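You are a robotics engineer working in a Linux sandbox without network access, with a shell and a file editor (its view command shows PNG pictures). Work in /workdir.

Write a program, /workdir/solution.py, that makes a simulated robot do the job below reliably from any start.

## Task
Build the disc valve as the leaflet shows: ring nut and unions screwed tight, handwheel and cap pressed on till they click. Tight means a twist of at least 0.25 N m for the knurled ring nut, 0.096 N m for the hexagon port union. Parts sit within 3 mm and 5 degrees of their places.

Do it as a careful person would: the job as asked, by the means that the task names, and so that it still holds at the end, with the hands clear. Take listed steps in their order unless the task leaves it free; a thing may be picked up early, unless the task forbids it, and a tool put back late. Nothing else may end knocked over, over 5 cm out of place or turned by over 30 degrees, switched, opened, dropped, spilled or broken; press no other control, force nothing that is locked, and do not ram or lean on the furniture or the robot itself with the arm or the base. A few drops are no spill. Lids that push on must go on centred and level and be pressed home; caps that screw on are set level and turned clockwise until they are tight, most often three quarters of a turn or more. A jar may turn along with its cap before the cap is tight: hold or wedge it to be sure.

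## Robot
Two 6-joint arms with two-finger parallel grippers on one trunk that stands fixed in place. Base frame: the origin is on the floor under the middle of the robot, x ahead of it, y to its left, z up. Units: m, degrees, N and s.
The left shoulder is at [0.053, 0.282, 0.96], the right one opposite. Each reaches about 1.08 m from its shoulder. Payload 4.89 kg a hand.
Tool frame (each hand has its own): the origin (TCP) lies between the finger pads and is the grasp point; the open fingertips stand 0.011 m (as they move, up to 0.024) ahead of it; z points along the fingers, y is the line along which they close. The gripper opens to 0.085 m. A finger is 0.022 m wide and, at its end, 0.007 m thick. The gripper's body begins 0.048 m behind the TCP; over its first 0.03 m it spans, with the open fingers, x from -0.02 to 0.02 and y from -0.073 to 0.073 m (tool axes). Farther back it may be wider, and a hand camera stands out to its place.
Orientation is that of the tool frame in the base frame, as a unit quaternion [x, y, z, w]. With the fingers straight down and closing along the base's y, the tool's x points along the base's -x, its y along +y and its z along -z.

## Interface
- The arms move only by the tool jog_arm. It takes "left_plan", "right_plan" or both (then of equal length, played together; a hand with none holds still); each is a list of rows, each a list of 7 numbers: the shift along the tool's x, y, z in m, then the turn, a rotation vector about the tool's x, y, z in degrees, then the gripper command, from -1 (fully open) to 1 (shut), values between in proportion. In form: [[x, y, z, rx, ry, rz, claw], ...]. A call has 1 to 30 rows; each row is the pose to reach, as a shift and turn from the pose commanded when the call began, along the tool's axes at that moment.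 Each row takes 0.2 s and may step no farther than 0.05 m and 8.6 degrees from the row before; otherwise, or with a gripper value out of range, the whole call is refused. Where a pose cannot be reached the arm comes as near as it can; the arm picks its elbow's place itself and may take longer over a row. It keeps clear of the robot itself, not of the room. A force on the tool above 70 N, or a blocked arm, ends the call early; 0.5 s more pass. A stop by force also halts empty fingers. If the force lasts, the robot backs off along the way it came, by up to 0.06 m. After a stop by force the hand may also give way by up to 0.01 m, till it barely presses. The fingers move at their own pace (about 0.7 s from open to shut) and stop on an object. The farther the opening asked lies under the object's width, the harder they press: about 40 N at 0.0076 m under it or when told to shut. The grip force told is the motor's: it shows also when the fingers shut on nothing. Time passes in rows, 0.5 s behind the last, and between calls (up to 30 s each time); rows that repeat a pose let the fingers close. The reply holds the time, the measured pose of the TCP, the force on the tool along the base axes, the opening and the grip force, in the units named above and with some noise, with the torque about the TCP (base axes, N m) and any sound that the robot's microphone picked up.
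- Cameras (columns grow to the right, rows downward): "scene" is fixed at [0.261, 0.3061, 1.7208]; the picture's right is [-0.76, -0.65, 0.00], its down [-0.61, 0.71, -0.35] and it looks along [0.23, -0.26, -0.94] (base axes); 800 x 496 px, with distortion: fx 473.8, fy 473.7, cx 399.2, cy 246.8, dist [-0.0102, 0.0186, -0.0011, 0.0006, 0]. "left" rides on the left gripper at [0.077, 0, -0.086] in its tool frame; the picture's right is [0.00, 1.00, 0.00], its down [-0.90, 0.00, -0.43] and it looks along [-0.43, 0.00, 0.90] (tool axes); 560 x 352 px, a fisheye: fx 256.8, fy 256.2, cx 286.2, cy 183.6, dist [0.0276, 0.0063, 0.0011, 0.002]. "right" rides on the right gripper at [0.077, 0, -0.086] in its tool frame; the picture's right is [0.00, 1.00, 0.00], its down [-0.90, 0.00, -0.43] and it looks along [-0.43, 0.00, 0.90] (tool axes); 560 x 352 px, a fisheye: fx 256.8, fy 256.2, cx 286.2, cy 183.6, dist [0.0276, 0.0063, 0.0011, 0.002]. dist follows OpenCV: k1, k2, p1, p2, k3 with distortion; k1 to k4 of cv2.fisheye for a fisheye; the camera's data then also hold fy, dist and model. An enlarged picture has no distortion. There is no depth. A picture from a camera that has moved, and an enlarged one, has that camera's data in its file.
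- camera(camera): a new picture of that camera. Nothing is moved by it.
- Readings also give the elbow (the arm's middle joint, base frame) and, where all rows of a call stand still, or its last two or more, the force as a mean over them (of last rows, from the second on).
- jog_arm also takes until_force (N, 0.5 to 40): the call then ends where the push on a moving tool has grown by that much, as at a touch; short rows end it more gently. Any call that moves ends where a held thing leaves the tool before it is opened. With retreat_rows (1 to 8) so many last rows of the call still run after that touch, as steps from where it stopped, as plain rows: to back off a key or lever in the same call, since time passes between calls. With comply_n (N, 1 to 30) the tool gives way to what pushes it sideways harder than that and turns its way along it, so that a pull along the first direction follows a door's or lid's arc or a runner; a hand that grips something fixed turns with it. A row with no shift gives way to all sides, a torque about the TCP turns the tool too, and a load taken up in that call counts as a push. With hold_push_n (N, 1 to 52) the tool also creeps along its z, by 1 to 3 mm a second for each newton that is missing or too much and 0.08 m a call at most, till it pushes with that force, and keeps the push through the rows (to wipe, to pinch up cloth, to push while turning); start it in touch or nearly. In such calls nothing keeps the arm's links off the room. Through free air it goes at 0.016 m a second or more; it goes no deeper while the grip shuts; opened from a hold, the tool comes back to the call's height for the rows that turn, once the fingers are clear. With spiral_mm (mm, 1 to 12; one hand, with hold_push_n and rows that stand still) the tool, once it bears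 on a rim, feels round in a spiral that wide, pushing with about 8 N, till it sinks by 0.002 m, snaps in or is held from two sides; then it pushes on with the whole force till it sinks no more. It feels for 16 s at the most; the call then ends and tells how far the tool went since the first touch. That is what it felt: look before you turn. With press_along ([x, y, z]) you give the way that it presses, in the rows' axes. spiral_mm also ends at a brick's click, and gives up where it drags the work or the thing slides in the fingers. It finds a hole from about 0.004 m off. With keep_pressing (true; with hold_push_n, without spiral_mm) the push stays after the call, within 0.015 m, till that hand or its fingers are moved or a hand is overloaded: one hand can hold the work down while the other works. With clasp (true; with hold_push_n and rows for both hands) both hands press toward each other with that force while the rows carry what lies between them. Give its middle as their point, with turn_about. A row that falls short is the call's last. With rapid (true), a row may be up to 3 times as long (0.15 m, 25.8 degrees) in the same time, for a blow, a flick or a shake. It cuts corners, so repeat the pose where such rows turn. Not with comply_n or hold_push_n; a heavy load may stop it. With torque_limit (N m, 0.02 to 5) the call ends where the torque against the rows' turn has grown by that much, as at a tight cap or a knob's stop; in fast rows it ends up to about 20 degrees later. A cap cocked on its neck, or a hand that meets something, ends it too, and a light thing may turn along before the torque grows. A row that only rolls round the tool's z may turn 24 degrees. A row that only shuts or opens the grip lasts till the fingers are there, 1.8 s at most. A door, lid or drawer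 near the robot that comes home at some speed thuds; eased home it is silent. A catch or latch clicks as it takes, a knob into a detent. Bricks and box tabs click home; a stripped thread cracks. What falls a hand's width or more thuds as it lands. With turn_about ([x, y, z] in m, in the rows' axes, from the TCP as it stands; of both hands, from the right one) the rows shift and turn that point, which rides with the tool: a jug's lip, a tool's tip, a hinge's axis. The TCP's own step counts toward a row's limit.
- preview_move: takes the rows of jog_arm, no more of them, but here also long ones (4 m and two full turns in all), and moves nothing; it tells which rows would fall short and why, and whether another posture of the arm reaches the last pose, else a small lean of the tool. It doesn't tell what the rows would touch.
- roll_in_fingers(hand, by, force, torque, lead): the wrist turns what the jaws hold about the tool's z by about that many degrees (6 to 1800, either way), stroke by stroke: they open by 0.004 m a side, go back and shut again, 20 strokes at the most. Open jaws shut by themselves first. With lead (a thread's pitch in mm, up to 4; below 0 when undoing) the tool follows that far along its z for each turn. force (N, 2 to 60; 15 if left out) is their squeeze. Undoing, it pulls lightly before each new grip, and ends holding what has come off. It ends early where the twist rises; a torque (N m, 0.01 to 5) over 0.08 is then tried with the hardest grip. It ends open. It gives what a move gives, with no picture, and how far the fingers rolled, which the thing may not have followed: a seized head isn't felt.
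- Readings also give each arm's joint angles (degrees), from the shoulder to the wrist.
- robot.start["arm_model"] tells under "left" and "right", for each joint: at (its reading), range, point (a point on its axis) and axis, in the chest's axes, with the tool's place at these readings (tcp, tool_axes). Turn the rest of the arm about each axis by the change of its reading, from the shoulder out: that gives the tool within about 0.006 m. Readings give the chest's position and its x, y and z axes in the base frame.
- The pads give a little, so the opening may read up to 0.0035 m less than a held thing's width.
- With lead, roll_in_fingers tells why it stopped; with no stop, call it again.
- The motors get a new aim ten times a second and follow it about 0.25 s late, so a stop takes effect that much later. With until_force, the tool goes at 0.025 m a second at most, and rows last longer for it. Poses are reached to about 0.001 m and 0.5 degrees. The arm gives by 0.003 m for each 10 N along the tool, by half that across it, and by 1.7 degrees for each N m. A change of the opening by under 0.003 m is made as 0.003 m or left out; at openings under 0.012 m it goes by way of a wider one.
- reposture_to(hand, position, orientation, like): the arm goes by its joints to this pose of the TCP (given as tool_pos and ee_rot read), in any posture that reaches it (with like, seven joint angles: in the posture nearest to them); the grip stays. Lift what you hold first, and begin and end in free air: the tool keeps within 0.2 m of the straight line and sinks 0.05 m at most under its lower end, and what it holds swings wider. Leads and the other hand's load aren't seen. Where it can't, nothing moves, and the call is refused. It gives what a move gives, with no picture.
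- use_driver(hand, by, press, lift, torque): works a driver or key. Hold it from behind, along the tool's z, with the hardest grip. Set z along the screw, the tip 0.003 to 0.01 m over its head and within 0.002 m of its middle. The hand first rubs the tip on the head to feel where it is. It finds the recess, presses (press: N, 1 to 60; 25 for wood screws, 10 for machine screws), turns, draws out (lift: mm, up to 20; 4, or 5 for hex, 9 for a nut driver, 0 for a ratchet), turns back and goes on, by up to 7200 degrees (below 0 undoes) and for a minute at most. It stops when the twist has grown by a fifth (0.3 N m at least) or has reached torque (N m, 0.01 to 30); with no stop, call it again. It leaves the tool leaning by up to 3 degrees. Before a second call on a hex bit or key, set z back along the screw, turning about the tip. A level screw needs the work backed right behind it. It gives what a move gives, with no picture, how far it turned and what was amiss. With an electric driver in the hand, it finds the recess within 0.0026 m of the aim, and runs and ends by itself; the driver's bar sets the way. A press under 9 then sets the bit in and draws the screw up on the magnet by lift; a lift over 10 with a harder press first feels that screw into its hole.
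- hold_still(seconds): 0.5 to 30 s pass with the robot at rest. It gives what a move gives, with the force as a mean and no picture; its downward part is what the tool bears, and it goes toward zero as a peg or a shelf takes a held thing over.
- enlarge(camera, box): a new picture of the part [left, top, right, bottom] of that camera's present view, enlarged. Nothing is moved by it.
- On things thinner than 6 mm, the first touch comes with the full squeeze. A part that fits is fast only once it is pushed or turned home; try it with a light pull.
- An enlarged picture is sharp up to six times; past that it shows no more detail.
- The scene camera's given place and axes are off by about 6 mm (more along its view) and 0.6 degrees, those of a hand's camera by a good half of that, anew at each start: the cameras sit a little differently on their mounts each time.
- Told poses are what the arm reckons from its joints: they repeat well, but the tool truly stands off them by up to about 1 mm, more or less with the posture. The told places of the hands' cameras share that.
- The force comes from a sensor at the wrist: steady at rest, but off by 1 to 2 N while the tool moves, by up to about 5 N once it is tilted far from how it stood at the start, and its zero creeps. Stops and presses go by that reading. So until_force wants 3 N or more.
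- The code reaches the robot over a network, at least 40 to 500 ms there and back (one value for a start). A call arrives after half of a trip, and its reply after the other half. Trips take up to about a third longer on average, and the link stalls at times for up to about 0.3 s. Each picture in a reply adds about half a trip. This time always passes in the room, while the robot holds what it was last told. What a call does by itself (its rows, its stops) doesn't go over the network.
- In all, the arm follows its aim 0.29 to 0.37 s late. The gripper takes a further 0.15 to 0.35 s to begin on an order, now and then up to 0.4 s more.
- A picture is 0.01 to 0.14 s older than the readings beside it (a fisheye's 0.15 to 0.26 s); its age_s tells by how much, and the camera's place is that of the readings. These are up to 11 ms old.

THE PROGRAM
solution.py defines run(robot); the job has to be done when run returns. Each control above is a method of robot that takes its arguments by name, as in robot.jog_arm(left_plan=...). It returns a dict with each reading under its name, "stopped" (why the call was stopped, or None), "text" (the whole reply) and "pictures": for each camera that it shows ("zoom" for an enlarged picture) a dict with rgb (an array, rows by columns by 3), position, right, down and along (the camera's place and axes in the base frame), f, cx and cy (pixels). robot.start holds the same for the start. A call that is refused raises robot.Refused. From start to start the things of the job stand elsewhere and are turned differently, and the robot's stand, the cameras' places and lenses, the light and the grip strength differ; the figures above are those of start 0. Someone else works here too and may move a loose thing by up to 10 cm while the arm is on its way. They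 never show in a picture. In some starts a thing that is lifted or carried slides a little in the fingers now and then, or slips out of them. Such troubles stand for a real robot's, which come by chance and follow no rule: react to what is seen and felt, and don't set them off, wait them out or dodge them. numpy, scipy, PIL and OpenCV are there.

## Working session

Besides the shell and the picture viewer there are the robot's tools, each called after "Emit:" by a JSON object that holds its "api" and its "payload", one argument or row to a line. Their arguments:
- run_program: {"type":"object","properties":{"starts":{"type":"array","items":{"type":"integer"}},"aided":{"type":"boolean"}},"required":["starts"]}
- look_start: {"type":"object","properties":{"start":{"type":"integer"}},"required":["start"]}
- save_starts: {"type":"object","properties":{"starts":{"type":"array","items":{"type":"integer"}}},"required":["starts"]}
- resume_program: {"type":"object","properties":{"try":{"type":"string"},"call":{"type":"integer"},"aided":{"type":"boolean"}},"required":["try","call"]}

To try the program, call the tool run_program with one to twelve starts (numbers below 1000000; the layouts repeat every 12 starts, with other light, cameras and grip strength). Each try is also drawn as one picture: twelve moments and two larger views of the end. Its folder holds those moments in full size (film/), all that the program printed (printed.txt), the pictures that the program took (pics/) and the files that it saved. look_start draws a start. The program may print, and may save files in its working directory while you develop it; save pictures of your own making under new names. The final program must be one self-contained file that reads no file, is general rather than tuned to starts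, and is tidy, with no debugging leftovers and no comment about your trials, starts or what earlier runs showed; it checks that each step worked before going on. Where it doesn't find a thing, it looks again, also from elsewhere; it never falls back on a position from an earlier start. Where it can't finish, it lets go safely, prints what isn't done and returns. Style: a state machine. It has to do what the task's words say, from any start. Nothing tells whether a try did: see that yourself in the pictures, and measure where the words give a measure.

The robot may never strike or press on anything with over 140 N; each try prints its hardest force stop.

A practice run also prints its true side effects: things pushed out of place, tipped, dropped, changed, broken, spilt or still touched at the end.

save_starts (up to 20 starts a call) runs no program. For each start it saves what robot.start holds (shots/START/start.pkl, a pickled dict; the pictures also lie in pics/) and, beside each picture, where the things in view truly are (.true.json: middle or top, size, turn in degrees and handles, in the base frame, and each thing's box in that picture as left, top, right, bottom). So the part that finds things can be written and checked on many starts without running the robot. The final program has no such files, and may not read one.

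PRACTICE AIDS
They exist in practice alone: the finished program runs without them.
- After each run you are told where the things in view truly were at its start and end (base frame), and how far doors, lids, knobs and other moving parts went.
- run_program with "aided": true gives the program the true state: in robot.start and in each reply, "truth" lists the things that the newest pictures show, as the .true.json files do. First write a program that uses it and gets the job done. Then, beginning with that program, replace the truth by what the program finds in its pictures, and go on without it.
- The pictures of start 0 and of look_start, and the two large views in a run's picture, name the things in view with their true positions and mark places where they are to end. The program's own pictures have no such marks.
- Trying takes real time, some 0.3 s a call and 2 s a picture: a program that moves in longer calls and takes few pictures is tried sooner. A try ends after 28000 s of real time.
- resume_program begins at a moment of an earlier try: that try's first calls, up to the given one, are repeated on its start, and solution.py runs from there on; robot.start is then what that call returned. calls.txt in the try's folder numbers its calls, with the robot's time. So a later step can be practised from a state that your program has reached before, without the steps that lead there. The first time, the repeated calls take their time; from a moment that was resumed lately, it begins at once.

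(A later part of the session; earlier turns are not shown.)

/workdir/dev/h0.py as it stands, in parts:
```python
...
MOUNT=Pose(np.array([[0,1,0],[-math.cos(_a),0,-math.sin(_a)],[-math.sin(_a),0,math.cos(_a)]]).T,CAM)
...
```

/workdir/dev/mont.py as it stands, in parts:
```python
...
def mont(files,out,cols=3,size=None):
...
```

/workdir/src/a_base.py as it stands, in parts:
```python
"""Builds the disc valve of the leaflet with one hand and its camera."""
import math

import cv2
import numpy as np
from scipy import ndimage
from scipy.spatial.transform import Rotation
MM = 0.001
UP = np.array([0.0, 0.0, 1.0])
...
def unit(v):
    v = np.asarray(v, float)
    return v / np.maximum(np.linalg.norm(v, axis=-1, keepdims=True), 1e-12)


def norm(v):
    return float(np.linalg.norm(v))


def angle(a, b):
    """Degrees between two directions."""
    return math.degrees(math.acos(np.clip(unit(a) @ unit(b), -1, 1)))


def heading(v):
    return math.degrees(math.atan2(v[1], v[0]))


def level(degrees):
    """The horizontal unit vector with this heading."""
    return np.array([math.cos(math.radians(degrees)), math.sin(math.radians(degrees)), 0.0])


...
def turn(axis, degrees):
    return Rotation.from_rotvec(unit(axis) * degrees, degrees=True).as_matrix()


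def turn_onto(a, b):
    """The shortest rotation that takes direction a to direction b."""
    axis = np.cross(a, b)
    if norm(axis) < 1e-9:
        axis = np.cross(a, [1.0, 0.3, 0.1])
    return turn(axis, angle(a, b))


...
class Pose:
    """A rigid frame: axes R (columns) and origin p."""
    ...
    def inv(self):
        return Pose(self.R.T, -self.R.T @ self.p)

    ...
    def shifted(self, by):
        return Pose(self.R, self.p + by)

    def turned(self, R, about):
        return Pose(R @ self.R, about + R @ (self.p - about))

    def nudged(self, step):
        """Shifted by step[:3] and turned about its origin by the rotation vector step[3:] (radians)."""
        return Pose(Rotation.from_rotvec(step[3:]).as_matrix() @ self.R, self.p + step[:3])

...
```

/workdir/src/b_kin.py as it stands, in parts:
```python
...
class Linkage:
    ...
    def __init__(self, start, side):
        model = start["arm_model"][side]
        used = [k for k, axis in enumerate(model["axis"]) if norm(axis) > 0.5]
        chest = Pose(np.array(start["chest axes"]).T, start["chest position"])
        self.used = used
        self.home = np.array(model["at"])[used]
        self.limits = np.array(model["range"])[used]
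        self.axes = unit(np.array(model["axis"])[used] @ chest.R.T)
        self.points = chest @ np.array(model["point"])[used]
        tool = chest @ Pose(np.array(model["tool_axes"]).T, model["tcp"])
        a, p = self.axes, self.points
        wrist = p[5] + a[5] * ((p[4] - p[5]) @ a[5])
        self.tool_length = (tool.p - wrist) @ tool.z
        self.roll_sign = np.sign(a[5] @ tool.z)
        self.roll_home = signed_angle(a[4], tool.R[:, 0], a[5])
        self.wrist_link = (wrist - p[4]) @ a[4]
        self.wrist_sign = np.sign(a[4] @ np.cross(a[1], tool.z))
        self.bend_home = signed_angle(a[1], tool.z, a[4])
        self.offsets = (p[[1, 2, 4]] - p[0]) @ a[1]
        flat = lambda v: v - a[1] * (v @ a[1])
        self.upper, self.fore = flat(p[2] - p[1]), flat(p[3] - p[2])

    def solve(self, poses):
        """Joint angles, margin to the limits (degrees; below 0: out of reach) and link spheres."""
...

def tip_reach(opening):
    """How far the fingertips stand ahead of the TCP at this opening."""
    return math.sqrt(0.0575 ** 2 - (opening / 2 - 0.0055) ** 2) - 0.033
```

View /workdir/dev/a.png

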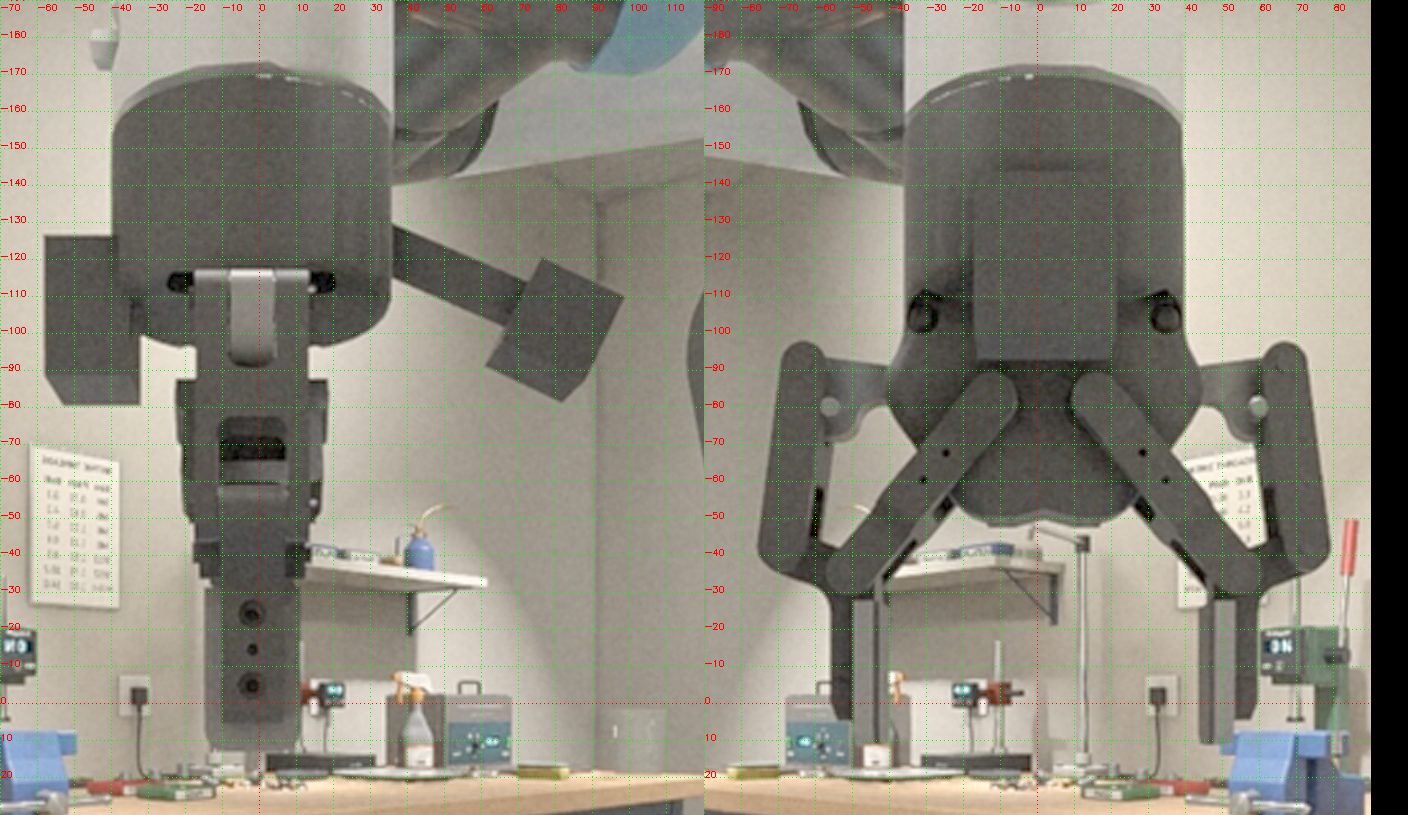

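```bash
cd /workdir && cat > src/c_shapes.py <<'E'

# ---------------------------------------------------------------- shapes
# Every shape has a middle, a size (the radius of a ball round it), a signed distance to its
# surface, and the edges that a camera sees of it. Dimensions are given in mm.

def box_depth(points, half):
    """Signed distance to a box round the origin: below 0 inside."""
    q = np.abs(points) - half
    return np.linalg.norm(np.maximum(q, 0), axis=-1) + np.minimum(q.max(-1), 0)


def polyline(corners, spacing):
    """Points and tangents spread along a polyline."""
    corners = np.asarray(corners, float)
    legs = np.diff(corners, axis=0)
    ends = np.concatenate([[0], np.cumsum(np.linalg.norm(legs, axis=1))])
    count = max(2, round(ends[-1] / spacing))
    at = (np.arange(count) + 0.5) * ends[-1] / count
    leg = np.searchsorted(ends, at) - 1
    tangents = unit(legs[leg])
    return corners[leg] + tangents * (at - ends[leg])[:, None], tangents


def circle(radius, z, spacing, x=0.0):
    t = np.linspace(0, 2 * np.pi, max(12, round(2 * np.pi * radius / spacing)), endpoint=False)
    return (np.stack([x + radius * np.cos(t), radius * np.sin(t), z + 0 * t], 1),
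            np.stack([-np.sin(t), np.cos(t), 0 * t], 1))


def rectangle(x, y, z, spacing, rounded=0.0):
    """The straight sides of a level rectangle with these half sizes."""
    sides = [([rounded - x, s * y, z], [x - rounded, s * y, z]) for s in (-1, 1)]
    sides += [([s * x, rounded - y, z], [s * x, y - rounded, z]) for s in (-1, 1)]
    return join(polyline(side, spacing) for side in sides)


def join(curves):
    return tuple(np.concatenate(column) for column in zip(*curves))


class Turned:
    """A solid of revolution about z, from the (radius, height) corners of its section."""

    CELL, MARGIN = 0.2 * MM, 40 * MM
    period = 0.0

    def __init__(self, section, spacing=1.6, smooth=()):
        self.section = np.array(section, float) * MM
        self.spacing = spacing * MM
        self.radius, self.height = self.section.max(0)
        self.middle = np.array([0, 0, self.height / 2])
        self.size = math.hypot(self.radius, self.height / 2)
        rims = [circle(r, z, self.spacing) for r, z in self.section if r > 0]
        self.creases = join(circle(r, z, self.spacing) for k, (r, z) in enumerate(self.section)
                            if r > 0 and k not in smooth)
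        pairs = list(zip(self.section, np.roll(self.section, -1, 0)))
        self.walls = [(a[0], polyline([a[1] * UP, b[1] * UP], self.spacing)[0])
                      for a, b in pairs if a[0] == b[0] > 0 and b[1] - a[1] > 3 * MM]
        self.skin = join(rims)[0][::3]
        mask = np.zeros(self.cells(self.section.max(0) + self.MARGIN).astype(int)[::-1], np.uint8)
        cv2.fillPoly(mask, [np.round(self.cells(self.section) * 16).astype(np.int32)], 1, shift=4)
        self.field = (ndimage.distance_transform_edt(1 - mask) - ndimage.distance_transform_edt(mask)
                      + 0.5 + 0.5 * mask) * self.CELL

    def cells(self, radius_height):
        return (radius_height + [0, self.MARGIN]) / self.CELL

    def distance(self, points, inset=0.0):
        """Signed distance of points in the shape's frame; far away it is a lower bound."""
        column = (np.hypot(points[..., 0], points[..., 1]) + inset) / self.CELL + 0.5
        row = (points[..., 2] + self.MARGIN) / self.CELL + 0.5
        return self.field[np.clip(row, 0, self.field.shape[0] - 1).astype(int),
                          np.minimum(column, self.field.shape[1] - 1).astype(int)]

    def edges(self, eye):
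        """Points and tangents of the creases, and of the walls' outlines as seen from the eye."""
        curves = [self.creases]
        for radius, spine in self.walls:
            if radius < math.hypot(eye[0], eye[1]):
                spread = math.degrees(math.acos(radius / math.hypot(eye[0], eye[1])))
                for sign in (-1, 1):
                    foot = radius * level(heading(eye) + sign * spread)
                    curves.append((foot + spine, np.tile(UP, (len(spine), 1))))
        return join(curves)


class Union(Turned):
    """The port union: short thread below the hexagon, long thread above it, corners on x."""

    period = 60.0
    FLAT, CORNER = 8.5 * MM, 9.8 * MM

    def __init__(self):
        super().__init__([(4, 0), (5.7, 0), (6.3, 0.6), (6.3, 5.3), (5.6, 5.8), (5.6, 7), (8.5, 7),
                          (9.8, 7.7), (9.8, 16.3), (8.5, 17), (6.3, 17), (6.3, 26.5), (5.7, 27),
                          (4, 27), (3.5, 26.5), (3.5, 0.5)], 1.0, smooth=(2, 3, 4, 6, 7, 8, 9, 10))
        self.walls = [wall for wall in self.walls if wall[0] < self.FLAT]
        curves = [self.creases]
        across = np.linspace(-1, 1, 7)[:, None]
        for k in range(6):
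            corner, out = self.CORNER * level(60 * k), level(60 * k + 30)
            curves.append(polyline([corner + 7.7 * MM * UP, corner + 16.3 * MM * UP], self.spacing))
            side = self.FLAT * out + across * np.cross(UP, out) * self.CORNER / 2
            curves += [polyline(side + (z + sag * across ** 2) * MM * UP, self.spacing)
                       for z, sag in ((7, 0.7), (17, -0.7))]
        self.creases = join(curves)
        self.skin = self.skin[self.distance(self.skin) < 0.5 * MM]

    def distance(self, points):
        flats = np.abs(points @ np.array([level(30), level(90), level(150)]).T).max(-1)
        return np.maximum(super().distance(points), flats - self.FLAT)


class Handwheel(Turned):
    """A drum with twelve lobes, a recess on top and a hole through it."""

    period = 30.0

    def __init__(self):
        super().__init__([(5.6, 0), (21, 0), (21.6, 0.7), (21.6, 18.3), (21, 19), (10.95, 19),
                          (10.15, 18.2), (10.15, 13), (4.6, 13), (4.6, 1)], smooth=(1, 2, 3, 4))
        t = np.linspace(0, 2 * np.pi, 289)
        rim = (self.radius - self.dent(t))[:, None] * np.stack([np.cos(t), np.sin(t), 0 * t], 1)
        self.creases = join([self.creases] + [polyline(rim + z * MM * UP, self.spacing) for z in (0.7, 18.3)])
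        self.walls = []

    @staticmethod
    def dent(t):
        return (1.35 - 1.25 * np.cos(12 * t) - 0.1 * np.cos(24 * t)) * MM

    def distance(self, points):
        outer = np.hypot(points[..., 0], points[..., 1]) > 15 * MM
        return super().distance(points, outer * self.dent(np.arctan2(points[..., 1], points[..., 0])))


class Slab:
    """A box that stands on the plane z = 0."""

    period = 180.0

    def __init__(self, length, width, height, spacing=5.0, rounded=0.0):
        self.half = np.array([length, width, height]) * MM / 2
        self.height, self.size = height * MM, norm(self.half)
        self.middle = self.half * UP
        self.creases = join(rectangle(*self.half[:2], z, spacing * MM, rounded * MM) for z in (0, self.height))
        self.skin = self.creases[0]

    def distance(self, points):
        return box_depth(points - self.middle, self.half)

    def edges(self, eye):
        return self.creases


class Body(Slab):
    """The valve body: a block with a threaded collar round its bore and a port at each end."""

    PORT = 54 * MM

    def __init__(self):
        super().__init__(132, 50, 24, spacing=2.5, rounded=5)
        self.collar = Turned([(0, 0), (22.9, 0), (22.9, 24), (22.9, 37.3), (22.1, 38), (19.45, 38),
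                              (18.25, 36.8), (18.25, 23.4), (18.25, 16), (0, 16)], 2.0, smooth=(1, 2))
        self.collar.walls = self.collar.walls[1:]
        sides = [(65.4, 24.4, 24), (66, 25, 23.4), (66, 25, 0.6)]
        curves = [rectangle(*np.array(side) * MM, 2.5 * MM, 5 * MM) for side in sides]
        curves += [circle(r * MM, z * MM, 1.6 * MM, x) for r, z in ((7.4, 24), (6.63, 23.2))
                   for x in (-self.PORT, self.PORT)]
        self.creases = join(curves)

    def distance(self, points):
        x, y, z = np.moveaxis(points, -1, 0)
        holes = np.minimum(np.hypot(x, y) - 20 * MM,
                           np.maximum(np.hypot(np.abs(x) - self.PORT, y) - 6.63 * MM, 14 * MM - z))
        block = np.maximum(super().distance(points) + 0.3 * MM, -holes)
        return np.minimum(block, self.collar.distance(points))

    def edges(self, eye):
        return join([self.creases, self.collar.edges(eye)])


def tip_reach(opening):
    """How far the fingertips stand ahead of the TCP at this opening."""
    return math.sqrt(0.0575 ** 2 - (opening / 2 - 0.0055) ** 2) - 0.033


class Gripper:
    """The hand at one opening, as boxes in the tool frame; skin holds points on their faces."""

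    middle, size = np.array([0.02, 0, -0.07]), 0.12

    def __init__(self, opening):
        g, t = opening / 2 / MM, tip_reach(opening) / MM
        swing = math.atan2(t + 33, g - 5.5) - math.atan2(44, 37) - 0.13
        crank = (30.6 + 32 * math.cos(swing), -83.5 + 32 * math.sin(swing))
        finger = [((g + 3.75, t), (g + 3.75, t - 40), 22, 7.5, 4),
                  ((g + 11, t - 6.5), (g + 11, t - 45), 22, 7, 6),
                  ((g + 1, t - 47), (g + 32, t - 51), 30, 14, 8),
                  ((g + 7.5, t - 44.5), (13, -82), 40, 14, 10),
                  ((g + 25.5, t - 47), (crank[0] + 2, crank[1] - 7), 27, 15, 9),
                  ((30.6, -83.5), crank, 27, 18, 12)]
        self.boxes, skin = [], []
        for start, end, width, thickness, spacing in finger:
            for mirror in (-1, 1):
                a, b = (np.array([0, mirror * y, z]) for y, z in (start, end))
                skin.append(self.add(turn_onto(UP, a - b), (a + b) / 2, [width, thickness, norm(a - b)], spacing))
        for centre, sizes, tilt in (((0, 0, -70), (34, 50, 44), 0), ((0, 0, -128), (76, 80, 80), 0),
                                    ((-45, 0, -102), (22, 34, 46), 0), ((81, 0, -99), (26, 30, 30), -25.5),
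                                    ((54, 0, -114), (40, 20, 10), -25.5)):
            skin.append(self.add(turn([0, 1, 0], tilt), np.array(centre), sizes, 12))
        self.skin = np.concatenate(skin)

    def add(self, R, centre, sizes, spacing):
        frame, half = Pose(R, centre * MM), np.array(sizes) * MM / 2
        self.boxes.append((frame.inv, half))
        lines = [np.linspace(-1, 1, math.ceil(size / spacing) + 1) for size in sizes]
        grid = np.stack(np.meshgrid(*lines), -1).reshape(-1, 3)
        return frame @ (grid[np.abs(grid).max(1) == 1] * half)

    def distance(self, points):
        return np.min([box_depth(inverse @ points, half) for inverse, half in self.boxes], axis=0)


@functools.lru_cache(maxsize=None)
def gripper_of(half_millimetres):
    return Gripper(half_millimetres * MM / 2)


def gripper(opening):
    return gripper_of(round(2 * opening / MM))
E
python3 - <<'E'
import re
s=open('/workdir/src/b_kin.py').read()
s=s[:s.index('\n\ndef tip_reach')]
open('/workdir/src/b_kin.py','w').write(s.rstrip('\n')+'\n\n')
s=open('/workdir/src/a_base.py').read()
s=s.replace('import math\n','import functools\nimport math\n',1)
open('/workdir/src/a_base.py','w').write(s)
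E
cp src/d_vision.py dev/old_vision.py
cat > src/d_vision.py <<'E'


# ---------------------------------------------------------------- pictures and edge fitting

class View:
    """An undistorted picture with its camera's pose, and the things known to stand in it."""

    DIRECTIONS = 12

    def __init__(self, rgb, f, centre, camera, blockers=()):
        self.rgb = np.asarray(rgb, np.float32)
        self.f, self.centre = f, np.asarray(centre, float)
        self.camera, self.blockers = camera, list(blockers)
        tone = cv2.GaussianBlur(np.log(self.rgb + 24), (0, 0), 0.9)
        self.slopes = [cv2.Sobel(tone, cv2.CV_32F, *d, ksize=3, scale=1 / 8) for d in ((1, 0), (0, 1))]
        self.grain = float(np.median(np.linalg.norm(self.slopes[0][::3, ::3], axis=2)))
        self.smaller = None

    def coarse(self, point, pixel_size):
        """This view, halved as often as keeps its pixels at that point under the given size."""
        if 2 * self.pixel_size(point) > pixel_size or min(self.rgb.shape[:2]) < 60:
            return self
        if self.smaller is None:
            rows, columns = (n // 2 for n in self.rgb.shape[:2])
            rgb = self.rgb[:2 * rows, :2 * columns].reshape(rows, 2, columns, 2, 3).mean((1, 3))
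            self.smaller = View(rgb, self.f / 2, (self.centre - 0.5) / 2, self.camera)
        self.smaller.camera, self.smaller.blockers = self.camera, self.blockers
        return self.smaller.coarse(point, pixel_size)

    def project(self, points):
        local = self.camera.inv @ points
        return self.f * local[..., :2] / np.maximum(local[..., 2:], 1e-3) + self.centre

    def holds(self, pixels, border=2):
        return np.all((pixels > border) & (pixels < np.array(self.rgb.shape[1::-1]) - 1 - border), -1)

    def pixel_size(self, point):
        return max((self.camera.inv @ point)[2], 0.03) / self.f

    def unblocked(self, points, shape=None):
        """Which points have no other known thing between them and the camera."""
        free = np.ones(len(points), bool)
        if not len(points):
            return free
        middle, eye = points.mean(0), self.camera.p
        spread = np.linalg.norm(points - middle, axis=1).max()
        steps = np.geomspace(1.5 * MM, max(norm(eye - middle) - 0.04, 0.02), 28)
        sight = points[:, None] + unit(eye - points)[:, None] * steps[:, None]
        for other, place in self.blockers:
            near = np.linalg.norm(sight.mean(0) - place @ other.middle, axis=1) < other.size + spread
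            if other is not shape and near.any():
                free[free] = other.distance(place.inv @ sight[free][:, near]).min(1) > -0.3 * MM
        return free

    def visible_edges(self, shape, pose, most=400, blockers=True):
        """The shape's edge points that this view shows, and their normals in the picture."""
        eye = pose.inv @ self.camera.p
        points, tangents = shape.edges(eye)
        chosen = np.linspace(0, len(points) - 1, min(most, len(points))).astype(int)
        points, tangents = points[chosen], tangents[chosen]
        steps = np.geomspace(0.5 * MM, 2 * shape.size, 26)
        seen = shape.distance(points[:, None] + unit(eye - points)[:, None] * steps[:, None]).min(1) > -0.1 * MM
        points, tangents = pose @ points[seen], tangents[seen] @ pose.R.T
        along = self.project(points + 1e-4 * tangents) - self.project(points)
        seen = np.linalg.norm(along, axis=1) > 0.3e-4 / self.pixel_size(pose.p)
        if blockers:
            seen &= self.holds(self.project(points))
            seen[seen] = self.unblocked(points[seen], shape)
        return points[seen], unit(along[seen, ::-1] * [1, -1])

    def strength(self, slope):
        return slope ** 2 / (slope ** 2 + (5 * self.grain + 0.006) ** 2)

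    def match(self, points, normals, blur):
        """How far (pixels) each edge point should move along its normal, and how sure that is."""
        reach = math.ceil(2.5 * blur) + 1
        offsets = np.arange(-reach, reach + 1, dtype=np.float32)
        grid = (self.project(points)[:, None] + normals[:, None] * offsets[:, None]).astype(np.float32)
        gx, gy = (cv2.remap(s, grid, None, cv2.INTER_LINEAR) for s in self.slopes)
        nx, ny = normals.T[:, :, None, None]
        across = np.linalg.norm(gx * nx + gy * ny, axis=2)
        aside = np.linalg.norm(gy * nx - gx * ny, axis=2)[:, 1:-1]
        before, here, after = across[:, :-2], across[:, 1:-1], across[:, 2:]
        peak = (here > before) & (here >= after)
        offsets = offsets[1:-1] + peak * 0.5 * (before - after) / np.minimum(before - 2 * here + after, -1e-9)
        weight = peak * self.strength(here) * np.exp(-(aside / (0.35 * here + self.grain)) ** 2
                                                     - 0.5 * (offsets / blur) ** 2)
        return (weight ** 2 * offsets).sum(1) / ((weight ** 2).sum(1) + 1e-12), weight.max(1)


def refine(shape, pose, views, blurs, slack, prior=None):
    """Fits the shape's edges to the views, from coarse to fine; gives the pose and a score (0 to 1).

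    blurs (mm) tell how far edges are sought in each round. slack holds the spread that is expected
    round the prior pose: in mm along the three axes, then in degrees about them.
    """
    prior = prior or pose
    stiffness = np.diag(1 / (np.array(slack) * ([MM] * 3 + [math.radians(1)] * 3)) ** 2)
    score = 0.0
    for blur in blurs:
        sights = [view.coarse(pose @ shape.middle, blur * MM / 1.2) for view in views]
        sights = [(view, *view.visible_edges(shape, pose)) for view in sights]
        sights = [(view, pose.inv @ points, normals) for view, points, normals in sights if len(points) > 10]
        if not sights:
            return pose, 0.0
        for _ in range(3):
            middle = pose @ shape.middle
            drift = np.concatenate([middle - prior @ shape.middle,
                                    Rotation.from_matrix(pose.R @ prior.R.T).as_rotvec()])
            matrix, vector, weights = stiffness.copy(), -stiffness @ drift, []
            for view, local, normals in sights:
                points, size = pose @ local, view.pixel_size(middle)
                width = max(1.2, blur * MM / size)
                pull, weight = view.match(points, normals, width)
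                seen = view.camera.inv @ points
                slope = np.column_stack([normals, -np.sum(normals * seen[:, :2], 1) / seen[:, 2]])
                slope = (view.f * slope / seen[:, 2:]) @ view.camera.R.T
                rows = np.hstack([slope, np.cross(points - middle, slope)])
                trust = weight * 40 / len(points) / max(0.5 * width, 0.1 * MM / size) ** 2
                matrix += rows.T @ (rows * trust[:, None])
                vector += rows.T @ (pull * trust)
                weights.append(weight)
            step = np.linalg.solve(matrix, vector)
            pose = pose.turned(Rotation.from_rotvec(step[3:]).as_matrix(), middle).shifted(step[:3])
            score = float(np.concatenate(weights).mean())
    return pose, score


def solve_mount(mount, sightings, marks):
    """The camera's pose on the hand, from (tool pose, pose in the camera) pairs of one thing."""
    thing = sightings[0][0] @ mount @ sightings[0][1]

    def misses(x):
        there = thing.nudged(x[6:]) @ marks
        gaps = [((tool @ mount.nudged(x[:6]) @ seen) @ marks - there).ravel() for tool, seen in sightings]
        return np.concatenate(gaps + [0.05 * x[:3], 0.03 * x[3:6]]) / MM

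    answer = optimize.least_squares(misses, np.zeros(12), loss="soft_l1", f_scale=0.3, x_scale=MM)
    return mount.nudged(answer.x[:6]), thing.nudged(answer.x[6:]), float(np.sqrt(np.mean(answer.fun ** 2)))
E
sed -i 's/from scipy import ndimage/from scipy import ndimage, optimize/' src/a_base.py
cat > src/e_parts.py <<'E'


# ---------------------------------------------------------------- the kit

SEAT = [(6, 0), (17, 0), (18, 1), (18, 9), (17, 10), (6, 10), (5.2, 9.2), (5.2, 0.8)]
SPINDLE = [(0, 0), (4, 0), (5, 1), (5, 8), (17.4, 8), (18, 8.6), (18, 11.4), (17.4, 12), (6, 12), (6, 53.1),
           (5.1, 54), (4.5, 54), (4.5, 65), (3.5, 66), (0, 66)]
BEARING = [(7.2, 0), (12.6, 0), (13, 0.4), (13, 1.6), (12.6, 2), (8.5, 2), (8.5, 13.2), (7.7, 14), (6.7, 14),
           (6.2, 13.5), (6.2, 1)]
BONNET = [(9.7, 0), (17, 0), (18, 1), (18, 5), (20.1, 5), (20.5, 5.4), (20.5, 8.6), (20.1, 9), (12, 9),
          (12, 28.2), (11.2, 29), (6.75, 29), (6.25, 28.5), (6.25, 13), (8.7, 13), (8.7, 1)]
NUT = [(23.9, 0), (26.25, 0), (26.8, 0.7), (26.8, 13.5), (26.25, 14.2), (14.15, 14.2), (13.35, 13.4),
       (13.35, 10), (23.1, 10), (23.1, 0.8)]
CAP = [(0, 0), (9.2, 0), (10, 0.8), (10, 5.8), (11.7, 5.8), (12, 6.1), (12, 14), (11, 15), (0, 15)]
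E
cat > dev/lib.py <<'E'
import glob,pickle,sys,time,json
exec(''.join(open(f).read() for f in sorted(glob.glob('/workdir/src/*.py'))))
sys.path.insert(0,'/workdir/dev'); from mont import mont
np.set_printoptions(precision=4,suppress=True,linewidth=200)
def told(s): return Pose(Rotation.from_matrix(np.stack([s['right'],s['down'],s['along']],1)).as_matrix(),s['position'])
def mkview(s,cam,bl=()): return View(s['rgb'],s['f'],(s['cx'],s['cy']),cam,bl)
def draw(view,shape,pose,scale=1,im=None,text=None):
    if im is None: im=cv2.resize(np.ascontiguousarray(view.rgb[...,::-1]).astype(np.uint8),None,fx=scale,fy=scale,interpolation=cv2.INTER_CUBIC)
    pts,n=view.visible_edges(shape,pose)
    if len(pts):
        _,w=view.match(pts,n,1.5); px=view.project(pts)
        for p,k in zip(px,w):
            cv2.circle(im,tuple(np.round(((p+.5)*scale-.5)*16).astype(int)),14,(0,255,0) if k>0.3 else (255,0,255),-1,cv2.LINE_AA,4)
    if text: cv2.putText(im,text,(5,20),0,.6,(0,255,255),2)
    return im
E
cat > dev/t4.py <<'E'
exec(open('dev/lib.py').read())
S=pickle.load(open('runs/009_start0/shots.pkl','rb'))
a=math.radians(25.5); MOUNT=Pose(np.array([[0,1,0],[-math.cos(a),0,-math.sin(a)],[-math.sin(a),0,math.cos(a)]]).T,[.07675,0,-.0863])
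tool=lambda s:Pose(told(s).R@MOUNT.R.T,s['tool'][1])
B=Body(); P0=Pose(turn(UP,-134),[.514,.05,.74]); sights=[]; t=time.time()
for s in S[:17]:
    if s['tag']!='body': continue
    T=tool(s); v=mkview(s,T@MOUNT,[(gripper(s['opening']),T)])
    P,sc=refine(B,P0,[v],[4,3,2,1.2,.7,.4,.25],[20,20,20,3,3,3]); print(round(sc,2),P.p*1000,angle(P.z,UP))
    sights.append((T,v.camera.inv@P))
print(time.time()-t)
marks=np.array([[-60,0,24],[60,0,24],[0,25,24],[0,-25,24]])*MM
for sub in (range(11),(0,2,4,6,7),(0,1,3,8,10),(0,2,6,7),(0,2,4)):
    m,P,e=solve_mount(MOUNT,[sights[i] for i in sub],marks); d=MOUNT.inv@m
    print(m.p*1000,Rotation.from_matrix(d.R).as_rotvec(degrees=True),P.p*1000,angle(P.z,UP),e)
m,PB,e=solve_mount(MOUNT,sights,marks)
shapes=dict(seat=Turned(SEAT),spindle=Turned(SPINDLE),bearing=Turned(BEARING),bonnet=Turned(BONNET),nut=Turned(NUT,smooth=(2,3)),wheel=Handwheel(),cap=Turned(CAP),union=Union())
init=dict(seat=[.604,.021,.756],spindle=[.566,-.141,.748],bearing=[.423,.047,.756],bonnet=[.614,-.093,.756],nut=[.363,.124,.74],wheel=[.484,-.091,.756],cap=[.474,.213,.74])
ims=[]
for n,sh in shapes.items():
    P0=Pose(*pickle.load(open('dev/union1.pkl','rb'))) if n=='union' else Pose(turn(UP,135),init[n])
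    vs=[mkview(s,tool(s)@m,[(gripper(s['opening']),tool(s))]) for s in S if s['tag']==n]
    P,sc=refine(sh,P0,vs,[2,1.2,.7,.4,.25,.15],[5,5,5,20,20,20]); print(n,round(sc,2),P.p*1000,round(angle(P.z,UP),1))
    for v in vs:
        Q,sc=refine(sh,P0,[v],[2,1.2,.7,.4,.25,.15],[5,5,5,20,20,20]); print('    ',round(sc,2),((Q@sh.middle-P@sh.middle)*1000).round(2),round(angle(Q.z,P.z),1))
    ims.append(draw(vs[2],sh,P))
    for s in S:
        if s['tag']=='held_'+n:
            T=tool(s); v=mkview(s,m,[(gripper(s['opening']+.001),Pose())]); Q0=Pose(T.R.T@P.R,T.inv@s['P']); Q0=Q0.shifted(-Q0.R@sh.middle)
            Q,sc=refine(sh,Q0,[v],[2,1.2,.7,.4,.25,.15],[5,5,5,20,20,20]); print('  held',s['opening'],round(sc,2),((Q@sh.middle-Q0@sh.middle)*1000).round(2),round(angle(Q.z,Q0.z),1))
            ims.append(draw(v,sh,Q))
mont(ims,'dev/a.png',5,380)
E
python3 dev/t4.py
```

```text
0.75 [515.8018  54.5032 743.4578] 0.39407832711324625
0.67 [511.4713  53.0038 743.3701] 0.2949279867212717
0.71 [509.6912  48.5754 743.5711] 0.35012271593080674
0.75 [513.3272  45.0317 743.3394] 0.36819467574186887
0.7 [519.4018  50.9283 743.5114] 0.4088888380885056
0.77 [518.4235  46.5456 743.4666] 0.39871511958680594
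0.76 [515.1822  55.0743 742.3498] 0.30395833692747903
0.79 [516.8501  53.3892 743.9145] 0.49311375084165915
0.7 [508.966   50.2676 742.376 ] 0.3407342420803663
0.74 [515.6034  55.0388 743.6212] 0.34235122851584837
0.7 [520.1468  49.4389 742.0497] 0.30319892327052905
1.163630723953247
[ 75.2348  -3.8041 -82.4885] [-0.3033 -0.1319 -0.0185] [514.5765  49.7213 740.0081] 0.020624438299932393 0.11792907429909562
[ 75.2375  -3.93   -82.5656] [-0.295  -0.1069 -0.0403] [514.5123  49.7199 740.0526] 0.03479045506976045 0.08699393061076328
[ 75.2075  -3.916  -82.3681] [-0.2766 -0.081  -0.0807] [514.5738  49.7209 739.814 ] 0.0357306940571198 0.090077727596503
[ 75.1478  -3.882  -82.6752] [-0.2442 -0.125  -0.021 ] [514.4344  49.7321 740.0738] 0.12399119162008451 0.0828211819896422
[ 75.1815  -3.7201 -86.223 ] [-0.283  -0.1883 -0.0436] [514.5217  49.7416 743.7696] 0.006613870288662699 0.05369337880288415
seat 0.69 [603.9459  21.2681 756.0837] 0.1
     0.31 [ 0.06 -0.35  2.01] 19.2
     0.73 [-0.42  0.29  0.32] 0.1
     0.55 [0.11 0.6  0.7 ] 0.1
     0.65 [-0.4  -0.    0.71] 0.2
spindle 0.52 [ 565.8497 -141.255   748.4107] 0.1
     0.57 [-0.13  0.17  0.97] 0.1
     0.66 [ 0.42 -0.18 -0.38] 0.2
     0.61 [-0.09  0.44  1.01] 0.7
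     0.59 [-1.13 -0.29  1.58] 0.8
  held 0.0116 0.24 [-0.44 -1.31  1.45] 3.2
bearing 0.62 [422.5649  47.0142 756.2759] 0.1
     0.79 [-0.23  0.23 -0.06] 0.2
     0.8 [ 0.05 -0.12 -0.06] 0.2
     0.66 [ 0.09 -0.21 -0.2 ] 0.3
     0.82 [ 0.15  0.06 -0.23] 0.1
  held 0.0168 0.69 [-0.28 -0.05 -0.52] 0.3
bonnet 0.63 [613.9047 -93.2592 756.6507] 0.1
     0.68 [ 0.13  0.04 -0.13] 0.1
     0.65 [ 0.02 -0.05 -0.07] 0.1
     0.64 [-0.15  0.12  0.09] 0.1
     0.73 [-0.16 -0.09  0.3 ] 0.1
  held 0.024 0.63 [ 0.91 -0.06  1.44] 0.1
nut 0.53 [362.6221 123.7479 739.8158] 0.1
     0.87 [ 0.4  -0.13  0.07] 0.3
     0.67 [ 0.87 -0.66 -0.69] 0.0
     0.43 [0.23 1.57 2.05] 0.6
     0.29 [-1.54 -0.24  1.7 ] 0.5
  held 0.054 0.73 [ 1.26 -0.06  1.26] 0.2
wheel 0.43 [483.9168 -90.6403 756.0237] 0.6
     0.57 [-0.61  0.53  2.64] 0.5
     0.53 [-1.27  1.4   0.97] 0.2
     0.56 [0.26 1.14 1.79] 0.3
     0.55 [-1.42 -0.23  1.85] 0.8
  held 0.042 0.49 [ 2.04 -0.1   0.54] 0.1
cap 0.64 [474.0981 213.3309 739.8481] 0.1
     0.85 [-0.11  0.12  0.32] 0.3
     0.58 [-0.87  0.8   0.99] 0.5
     0.52 [0.39 2.03 2.75] 0.7
     0.41 [-1.97 -0.48  2.63] 0.3
  held 0.024 0.19 [ 3.31 -0.41 -2.78] 22.0
union 0.52 [306.409   66.4979 748.3784] 89.9
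     0.44 [ 0.25 -0.23 -0.76] 0.4
     0.71 [ 0.08 -0.04 -0.15] 0.1
     0.59 [-0.03 -0.02  0.17] 0.4
     0.62 [-0.25  0.14  0.24] 0.2
```

View /workdir/dev/a.png

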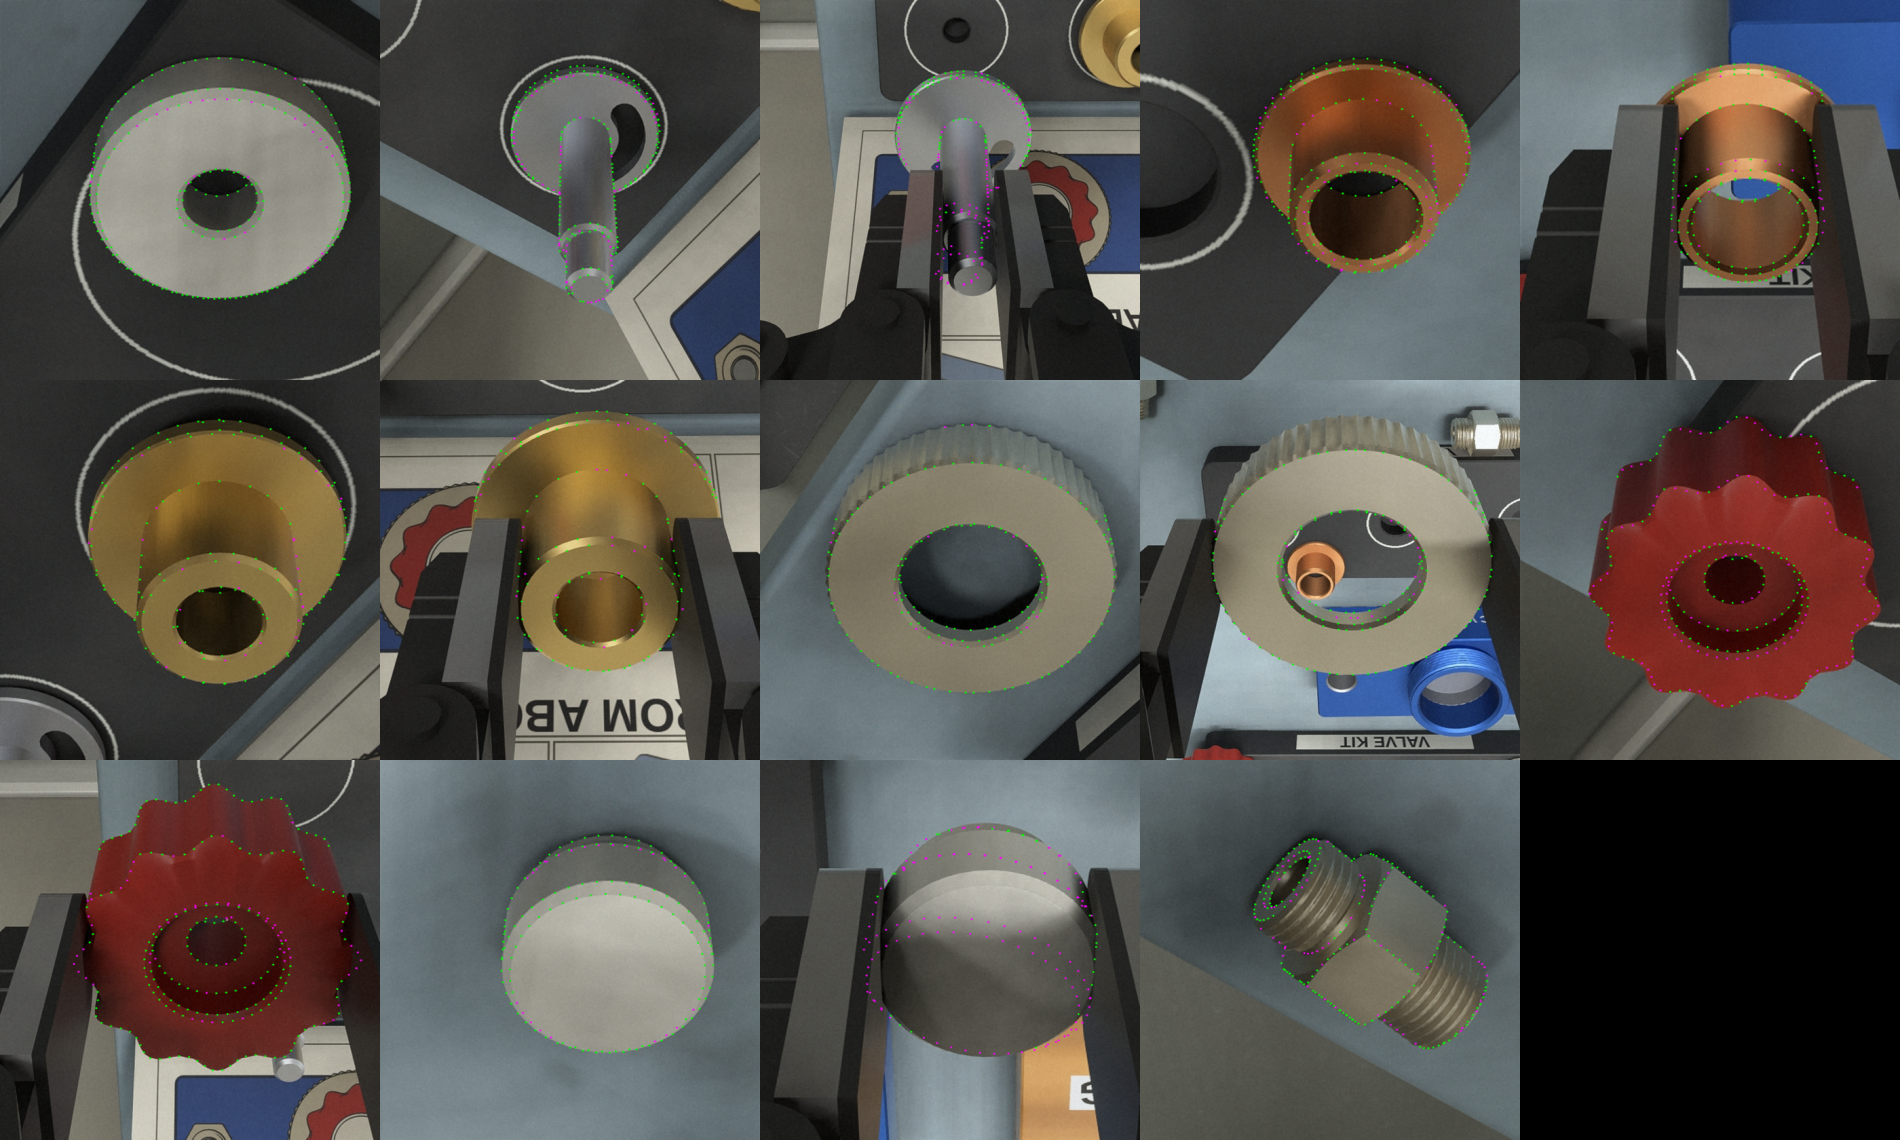

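```bash
cd /workdir && python3 - <<'E'
s=open('src/d_vision.py').read()
old=s[s.index("        tone = cv2.GaussianBlur(np.log"):s.index("        self.grain =")]
new='''        tone, light = cv2.GaussianBlur(self.rgb, (0, 0), 0.9), cv2.GaussianBlur(self.rgb, (0, 0), 6) + 24
        self.slopes = [cv2.Sobel(tone, cv2.CV_32F, *d, ksize=3, scale=1 / 8) / light for d in ((1, 0), (0, 1))]
'''
open('src/d_vision.py','w').write(s.replace(old,new))
E
python3 dev/t4.py | tail -52
cat > dev/t5.py <<'E'
exec(open('dev/t4.py').read().split("ims=[]")[0].replace('print','(lambda *a:0)'))
sh=shapes['wheel']; vs=[mkview(s,tool(s)@m) for s in S if s['tag']=='wheel']
P,sc=refine(sh,Pose(turn(UP,135),init['wheel']),vs,[2,1.2,.7,.4,.25,.15],[5,5,5,.1,.1,20])
ims=[]
for v in vs[:3:2]:
    T,Rr=np.meshgrid(np.arange(0,360,.25),np.arange(17,24,.025)); t=np.radians(T)
    px=v.project(P@(np.stack([Rr*np.cos(t),Rr*np.sin(t),0*t+18.3],-1)*MM)).astype(np.float32)
    im=cv2.remap(v.rgb[...,::-1].copy(),px,None,cv2.INTER_CUBIC).clip(0,255).astype(np.uint8)
    for r in range(18,24): im[int((r-17)/.025),::6]=(0,255,0)
    ims.append(im)
mont(ims,'dev/a.png',1)
E
python3 dev/t5.py
```

```text
1.2995896339416504
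[ 75.2363  -3.7958 -82.5013] [-0.3019 -0.1337  0.0069] [514.577   49.7328 740.0033] 0.025149442436827048 0.12498971158803021
[ 75.1985  -3.9419 -82.6036] [-0.2782 -0.1006 -0.0015] [514.5202  49.7349 740.0497] 0.0567784028238202 0.08082586743307583
[ 75.2161  -3.9231 -82.3633] [-0.2744 -0.078  -0.073 ] [514.5667  49.73   739.7834] 0.02875431225424528 0.08917972422141181
[ 75.1376  -3.8995 -82.692 ] [-0.239  -0.1158  0.0192] [514.4476  49.7486 740.0616] 0.12225889818778303 0.0730398775413335
[ 75.1397  -3.8115 -86.2228] [-0.2649 -0.1537 -0.0262] [514.5422  49.748  743.7164] 0.04264846535908504 0.0509800532215063
seat 0.71 [603.9504  21.2754 756.0881] 0.1
     0.32 [ 0.43 -0.54  0.59] 18.3
     0.76 [-0.28  0.17  0.2 ] 0.1
     0.58 [0.11 0.56 0.64] 0.1
     0.68 [-0.31  0.02  0.57] 0.2
spindle 0.52 [ 565.8395 -141.2452  748.4259] 0.1
     0.57 [-0.11  0.15  0.88] 0.1
     0.69 [ 0.4  -0.16 -0.37] 0.2
     0.61 [-0.1   0.31  0.79] 0.6
     0.58 [-0.77 -0.21  1.05] 0.6
  held 0.0116 0.32 [-0.12 -1.23  0.41] 2.6
bearing 0.61 [422.563   47.0225 756.2821] 0.1
     0.74 [-0.23  0.23 -0.02] 0.1
     0.8 [ 0.07 -0.14 -0.08] 0.2
     0.65 [ 0.1  -0.22 -0.22] 0.4
     0.82 [ 0.15  0.06 -0.24] 0.2
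  held 0.0168 0.69 [-0.26 -0.07 -0.54] 0.4
bonnet 0.63 [613.8937 -93.249  756.6585] 0.1
     0.67 [ 0.13  0.05 -0.09] 0.1
     0.66 [ 0.01 -0.03 -0.05] 0.1
     0.63 [-0.14  0.09  0.06] 0.1
     0.75 [-0.18 -0.1   0.34] 0.1
  held 0.024 0.62 [ 0.95 -0.07  1.4 ] 0.1
nut 0.54 [362.6316 123.7457 739.8157] 0.1
     0.88 [ 0.41 -0.15 -0.02] 0.3
     0.64 [ 0.93 -0.71 -0.75] 0.1
     0.61 [0.05 0.49 0.69] 0.2
     0.82 [-0.01  0.11 -0.32] 0.1
  held 0.054 0.72 [ 1.24 -0.06  1.27] 0.1
wheel 0.43 [483.9222 -90.6375 756.0229] 0.6
     0.57 [-0.62  0.52  2.63] 0.5
     0.53 [-1.28  1.4   0.98] 0.2
     0.56 [0.26 1.15 1.81] 0.3
     0.56 [-1.4  -0.21  1.81] 0.8
  held 0.042 0.49 [ 2.05 -0.1   0.52] 0.1
cap 0.57 [474.0999 213.3469 739.845 ] 0.1
     0.85 [-0.1   0.1   0.27] 0.3
     0.59 [-0.8   0.73  0.93] 0.6
     0.65 [0.42 2.27 3.11] 0.4
     0.44 [-2.08 -0.47  2.74] 0.5
  held 0.024 0.2 [ 3.71 -0.44 -3.53] 20.7
union 0.52 [306.418   66.5004 748.3814] 89.8
     0.46 [ 0.17 -0.16 -0.51] 0.3
     0.71 [ 0.08 -0.03 -0.15] 0.1
     0.26 [ 1.47 -2.    0.15] 16.8
     0.61 [-0.27  0.14  0.27] 0.3
```

View /workdir/dev/a.png

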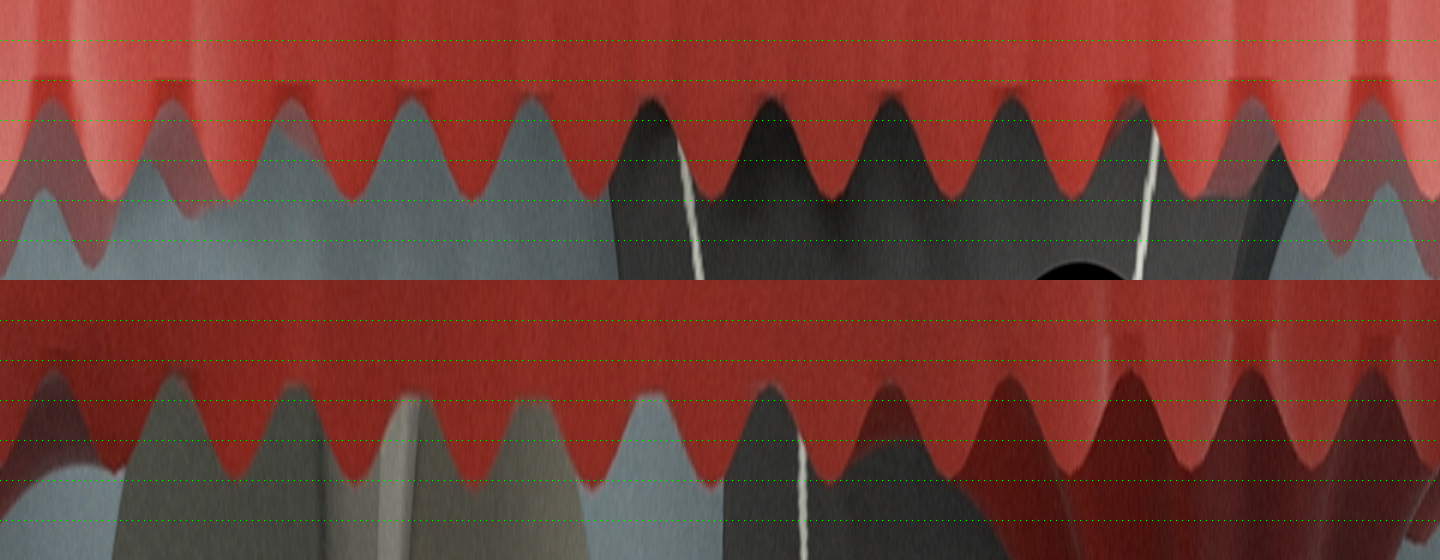

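```bash
cd /workdir && python3 - <<'E'
s=open('src/c_shapes.py').read()
s=s.replace("[(5.6, 0), (21, 0), (21.6, 0.7), (21.6, 18.3), (21, 19), (10.95, 19),","[(5.6, 0), (21.4, 0), (22, 0.7), (22, 18.3), (21.4, 19), (10.95, 19),")
s=s.replace("(1.35 - 1.25 * np.cos(12 * t) - 0.1 * np.cos(24 * t)) * MM","1.27 * MM * (1 - np.cos(12 * t))")
open('src/c_shapes.py','w').write(s)
E
cat > dev/t5.py <<'E'
exec(open('dev/t4.py').read().split("ims=[]")[0].replace('print','(lambda *a:0)'))
# scan for circles (r,z) with strong edges, per part, from the 4 table views
ims=[]
for n,(r0,r1,z0,z1) in dict(cap=(8,14,-1,17),nut=(11,29,-1,17),seat=(3,20,-1,12),wheel=(3,13,-1,21)).items():
    sh=shapes[n]; vs=[mkview(s,tool(s)@m) for s in S if s['tag']==n]
    P,sc=refine(sh,Pose(turn(UP,135),init[n]),vs,[2,1.2,.7,.4,.25,.15],[5,5,5,.1,.1,20]); print(n,sc,P.p)
    P=Pose(P.R,[*P.p[:2],init[n][2]])
    rs,zs=np.arange(r0,r1,.04),np.arange(z0,z1,.04); acc=0
    for v in vs:
        Q,_=refine(sh,P,[v],[.4,.25,.15],[.2,.2,.01,.01,.01,20])
        eye=Q.inv@v.camera.p; a=0
        for t in range(0,360,4):
            pts=Q@((rs[None,:,None]*level(t)+zs[:,None,None]*UP)*MM); px=v.project(pts).astype(np.float32)
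            c=pts[len(zs)//2,len(rs)//2]; d=unit(v.project(c+1e-4*Q.R@level(t+90))-v.project(c))
            gx,gy=(cv2.remap(s,px,None,cv2.INTER_LINEAR) for s in v.slopes)
            a=a+v.strength(np.linalg.norm(gx*d[1]-gy*d[0],axis=2)/2)/90
        acc=acc+np.sqrt(a)
    acc=(acc/4)**2
    pk=(acc==ndimage.maximum_filter(acc,11))&(acc>.2)
    print(sorted([(round(float(acc[i,j]),2),round(float(rs[j]),2),round(float(zs[i]),2)) for i,j in zip(*np.nonzero(pk))],reverse=True)[:14])
mont([np.ascontiguousarray(S[i]['rgb'][...,::-1]) for i in (74,75,76,66,67,68)],'dev/a.png',3,450)
E
python3 dev/t5.py
```

```text
cap 0.6633683863007663 [0.4741 0.2134 0.7398]
[(0.76, 12.0, 13.92), (0.57, 11.0, 15.16), (0.35, 12.0, 5.8), (0.26, 9.88, 0.68), (0.21, 11.76, 4.12)]
nut 0.535485536127549 [0.3626 0.1237 0.7398]
[(0.77, 26.16, 14.2), (0.74, 14.16, 14.2), (0.65, 13.36, 13.36), (0.6, 13.28, 10.0), (0.37, 12.84, 11.8), (0.25, 11.72, 12.24), (0.25, 11.36, 15.92), (0.23, 12.4, 7.84), (0.23, 11.0, 8.92), (0.22, 14.32, 6.68), (0.22, 12.88, 7.44), (0.21, 26.92, 1.04), (0.21, 26.56, 0.8), (0.21, 12.8, 15.08)]
seat 0.6746638756931713 [0.604  0.0213 0.7561]
[(0.93, 5.16, 9.24), (0.86, 18.08, 9.08), (0.49, 17.0, 10.04), (0.45, 6.0, 10.04), (0.44, 18.04, 0.96), (0.26, 5.08, 1.04), (0.25, 19.0, 7.64), (0.22, 18.76, 7.08), (0.22, 17.6, 10.52), (0.21, 18.76, 10.4)]
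wheel 0.6057758829099453 [ 0.4839 -0.0905  0.756 ]
[(0.82, 4.64, 13.04), (0.63, 10.12, 18.28), (0.47, 10.96, 19.04), (0.34, 10.12, 13.08), (0.26, 3.92, 14.16), (0.22, 9.16, 19.6), (0.2, 9.44, 20.04), (0.2, 3.0, 10.4)]
```

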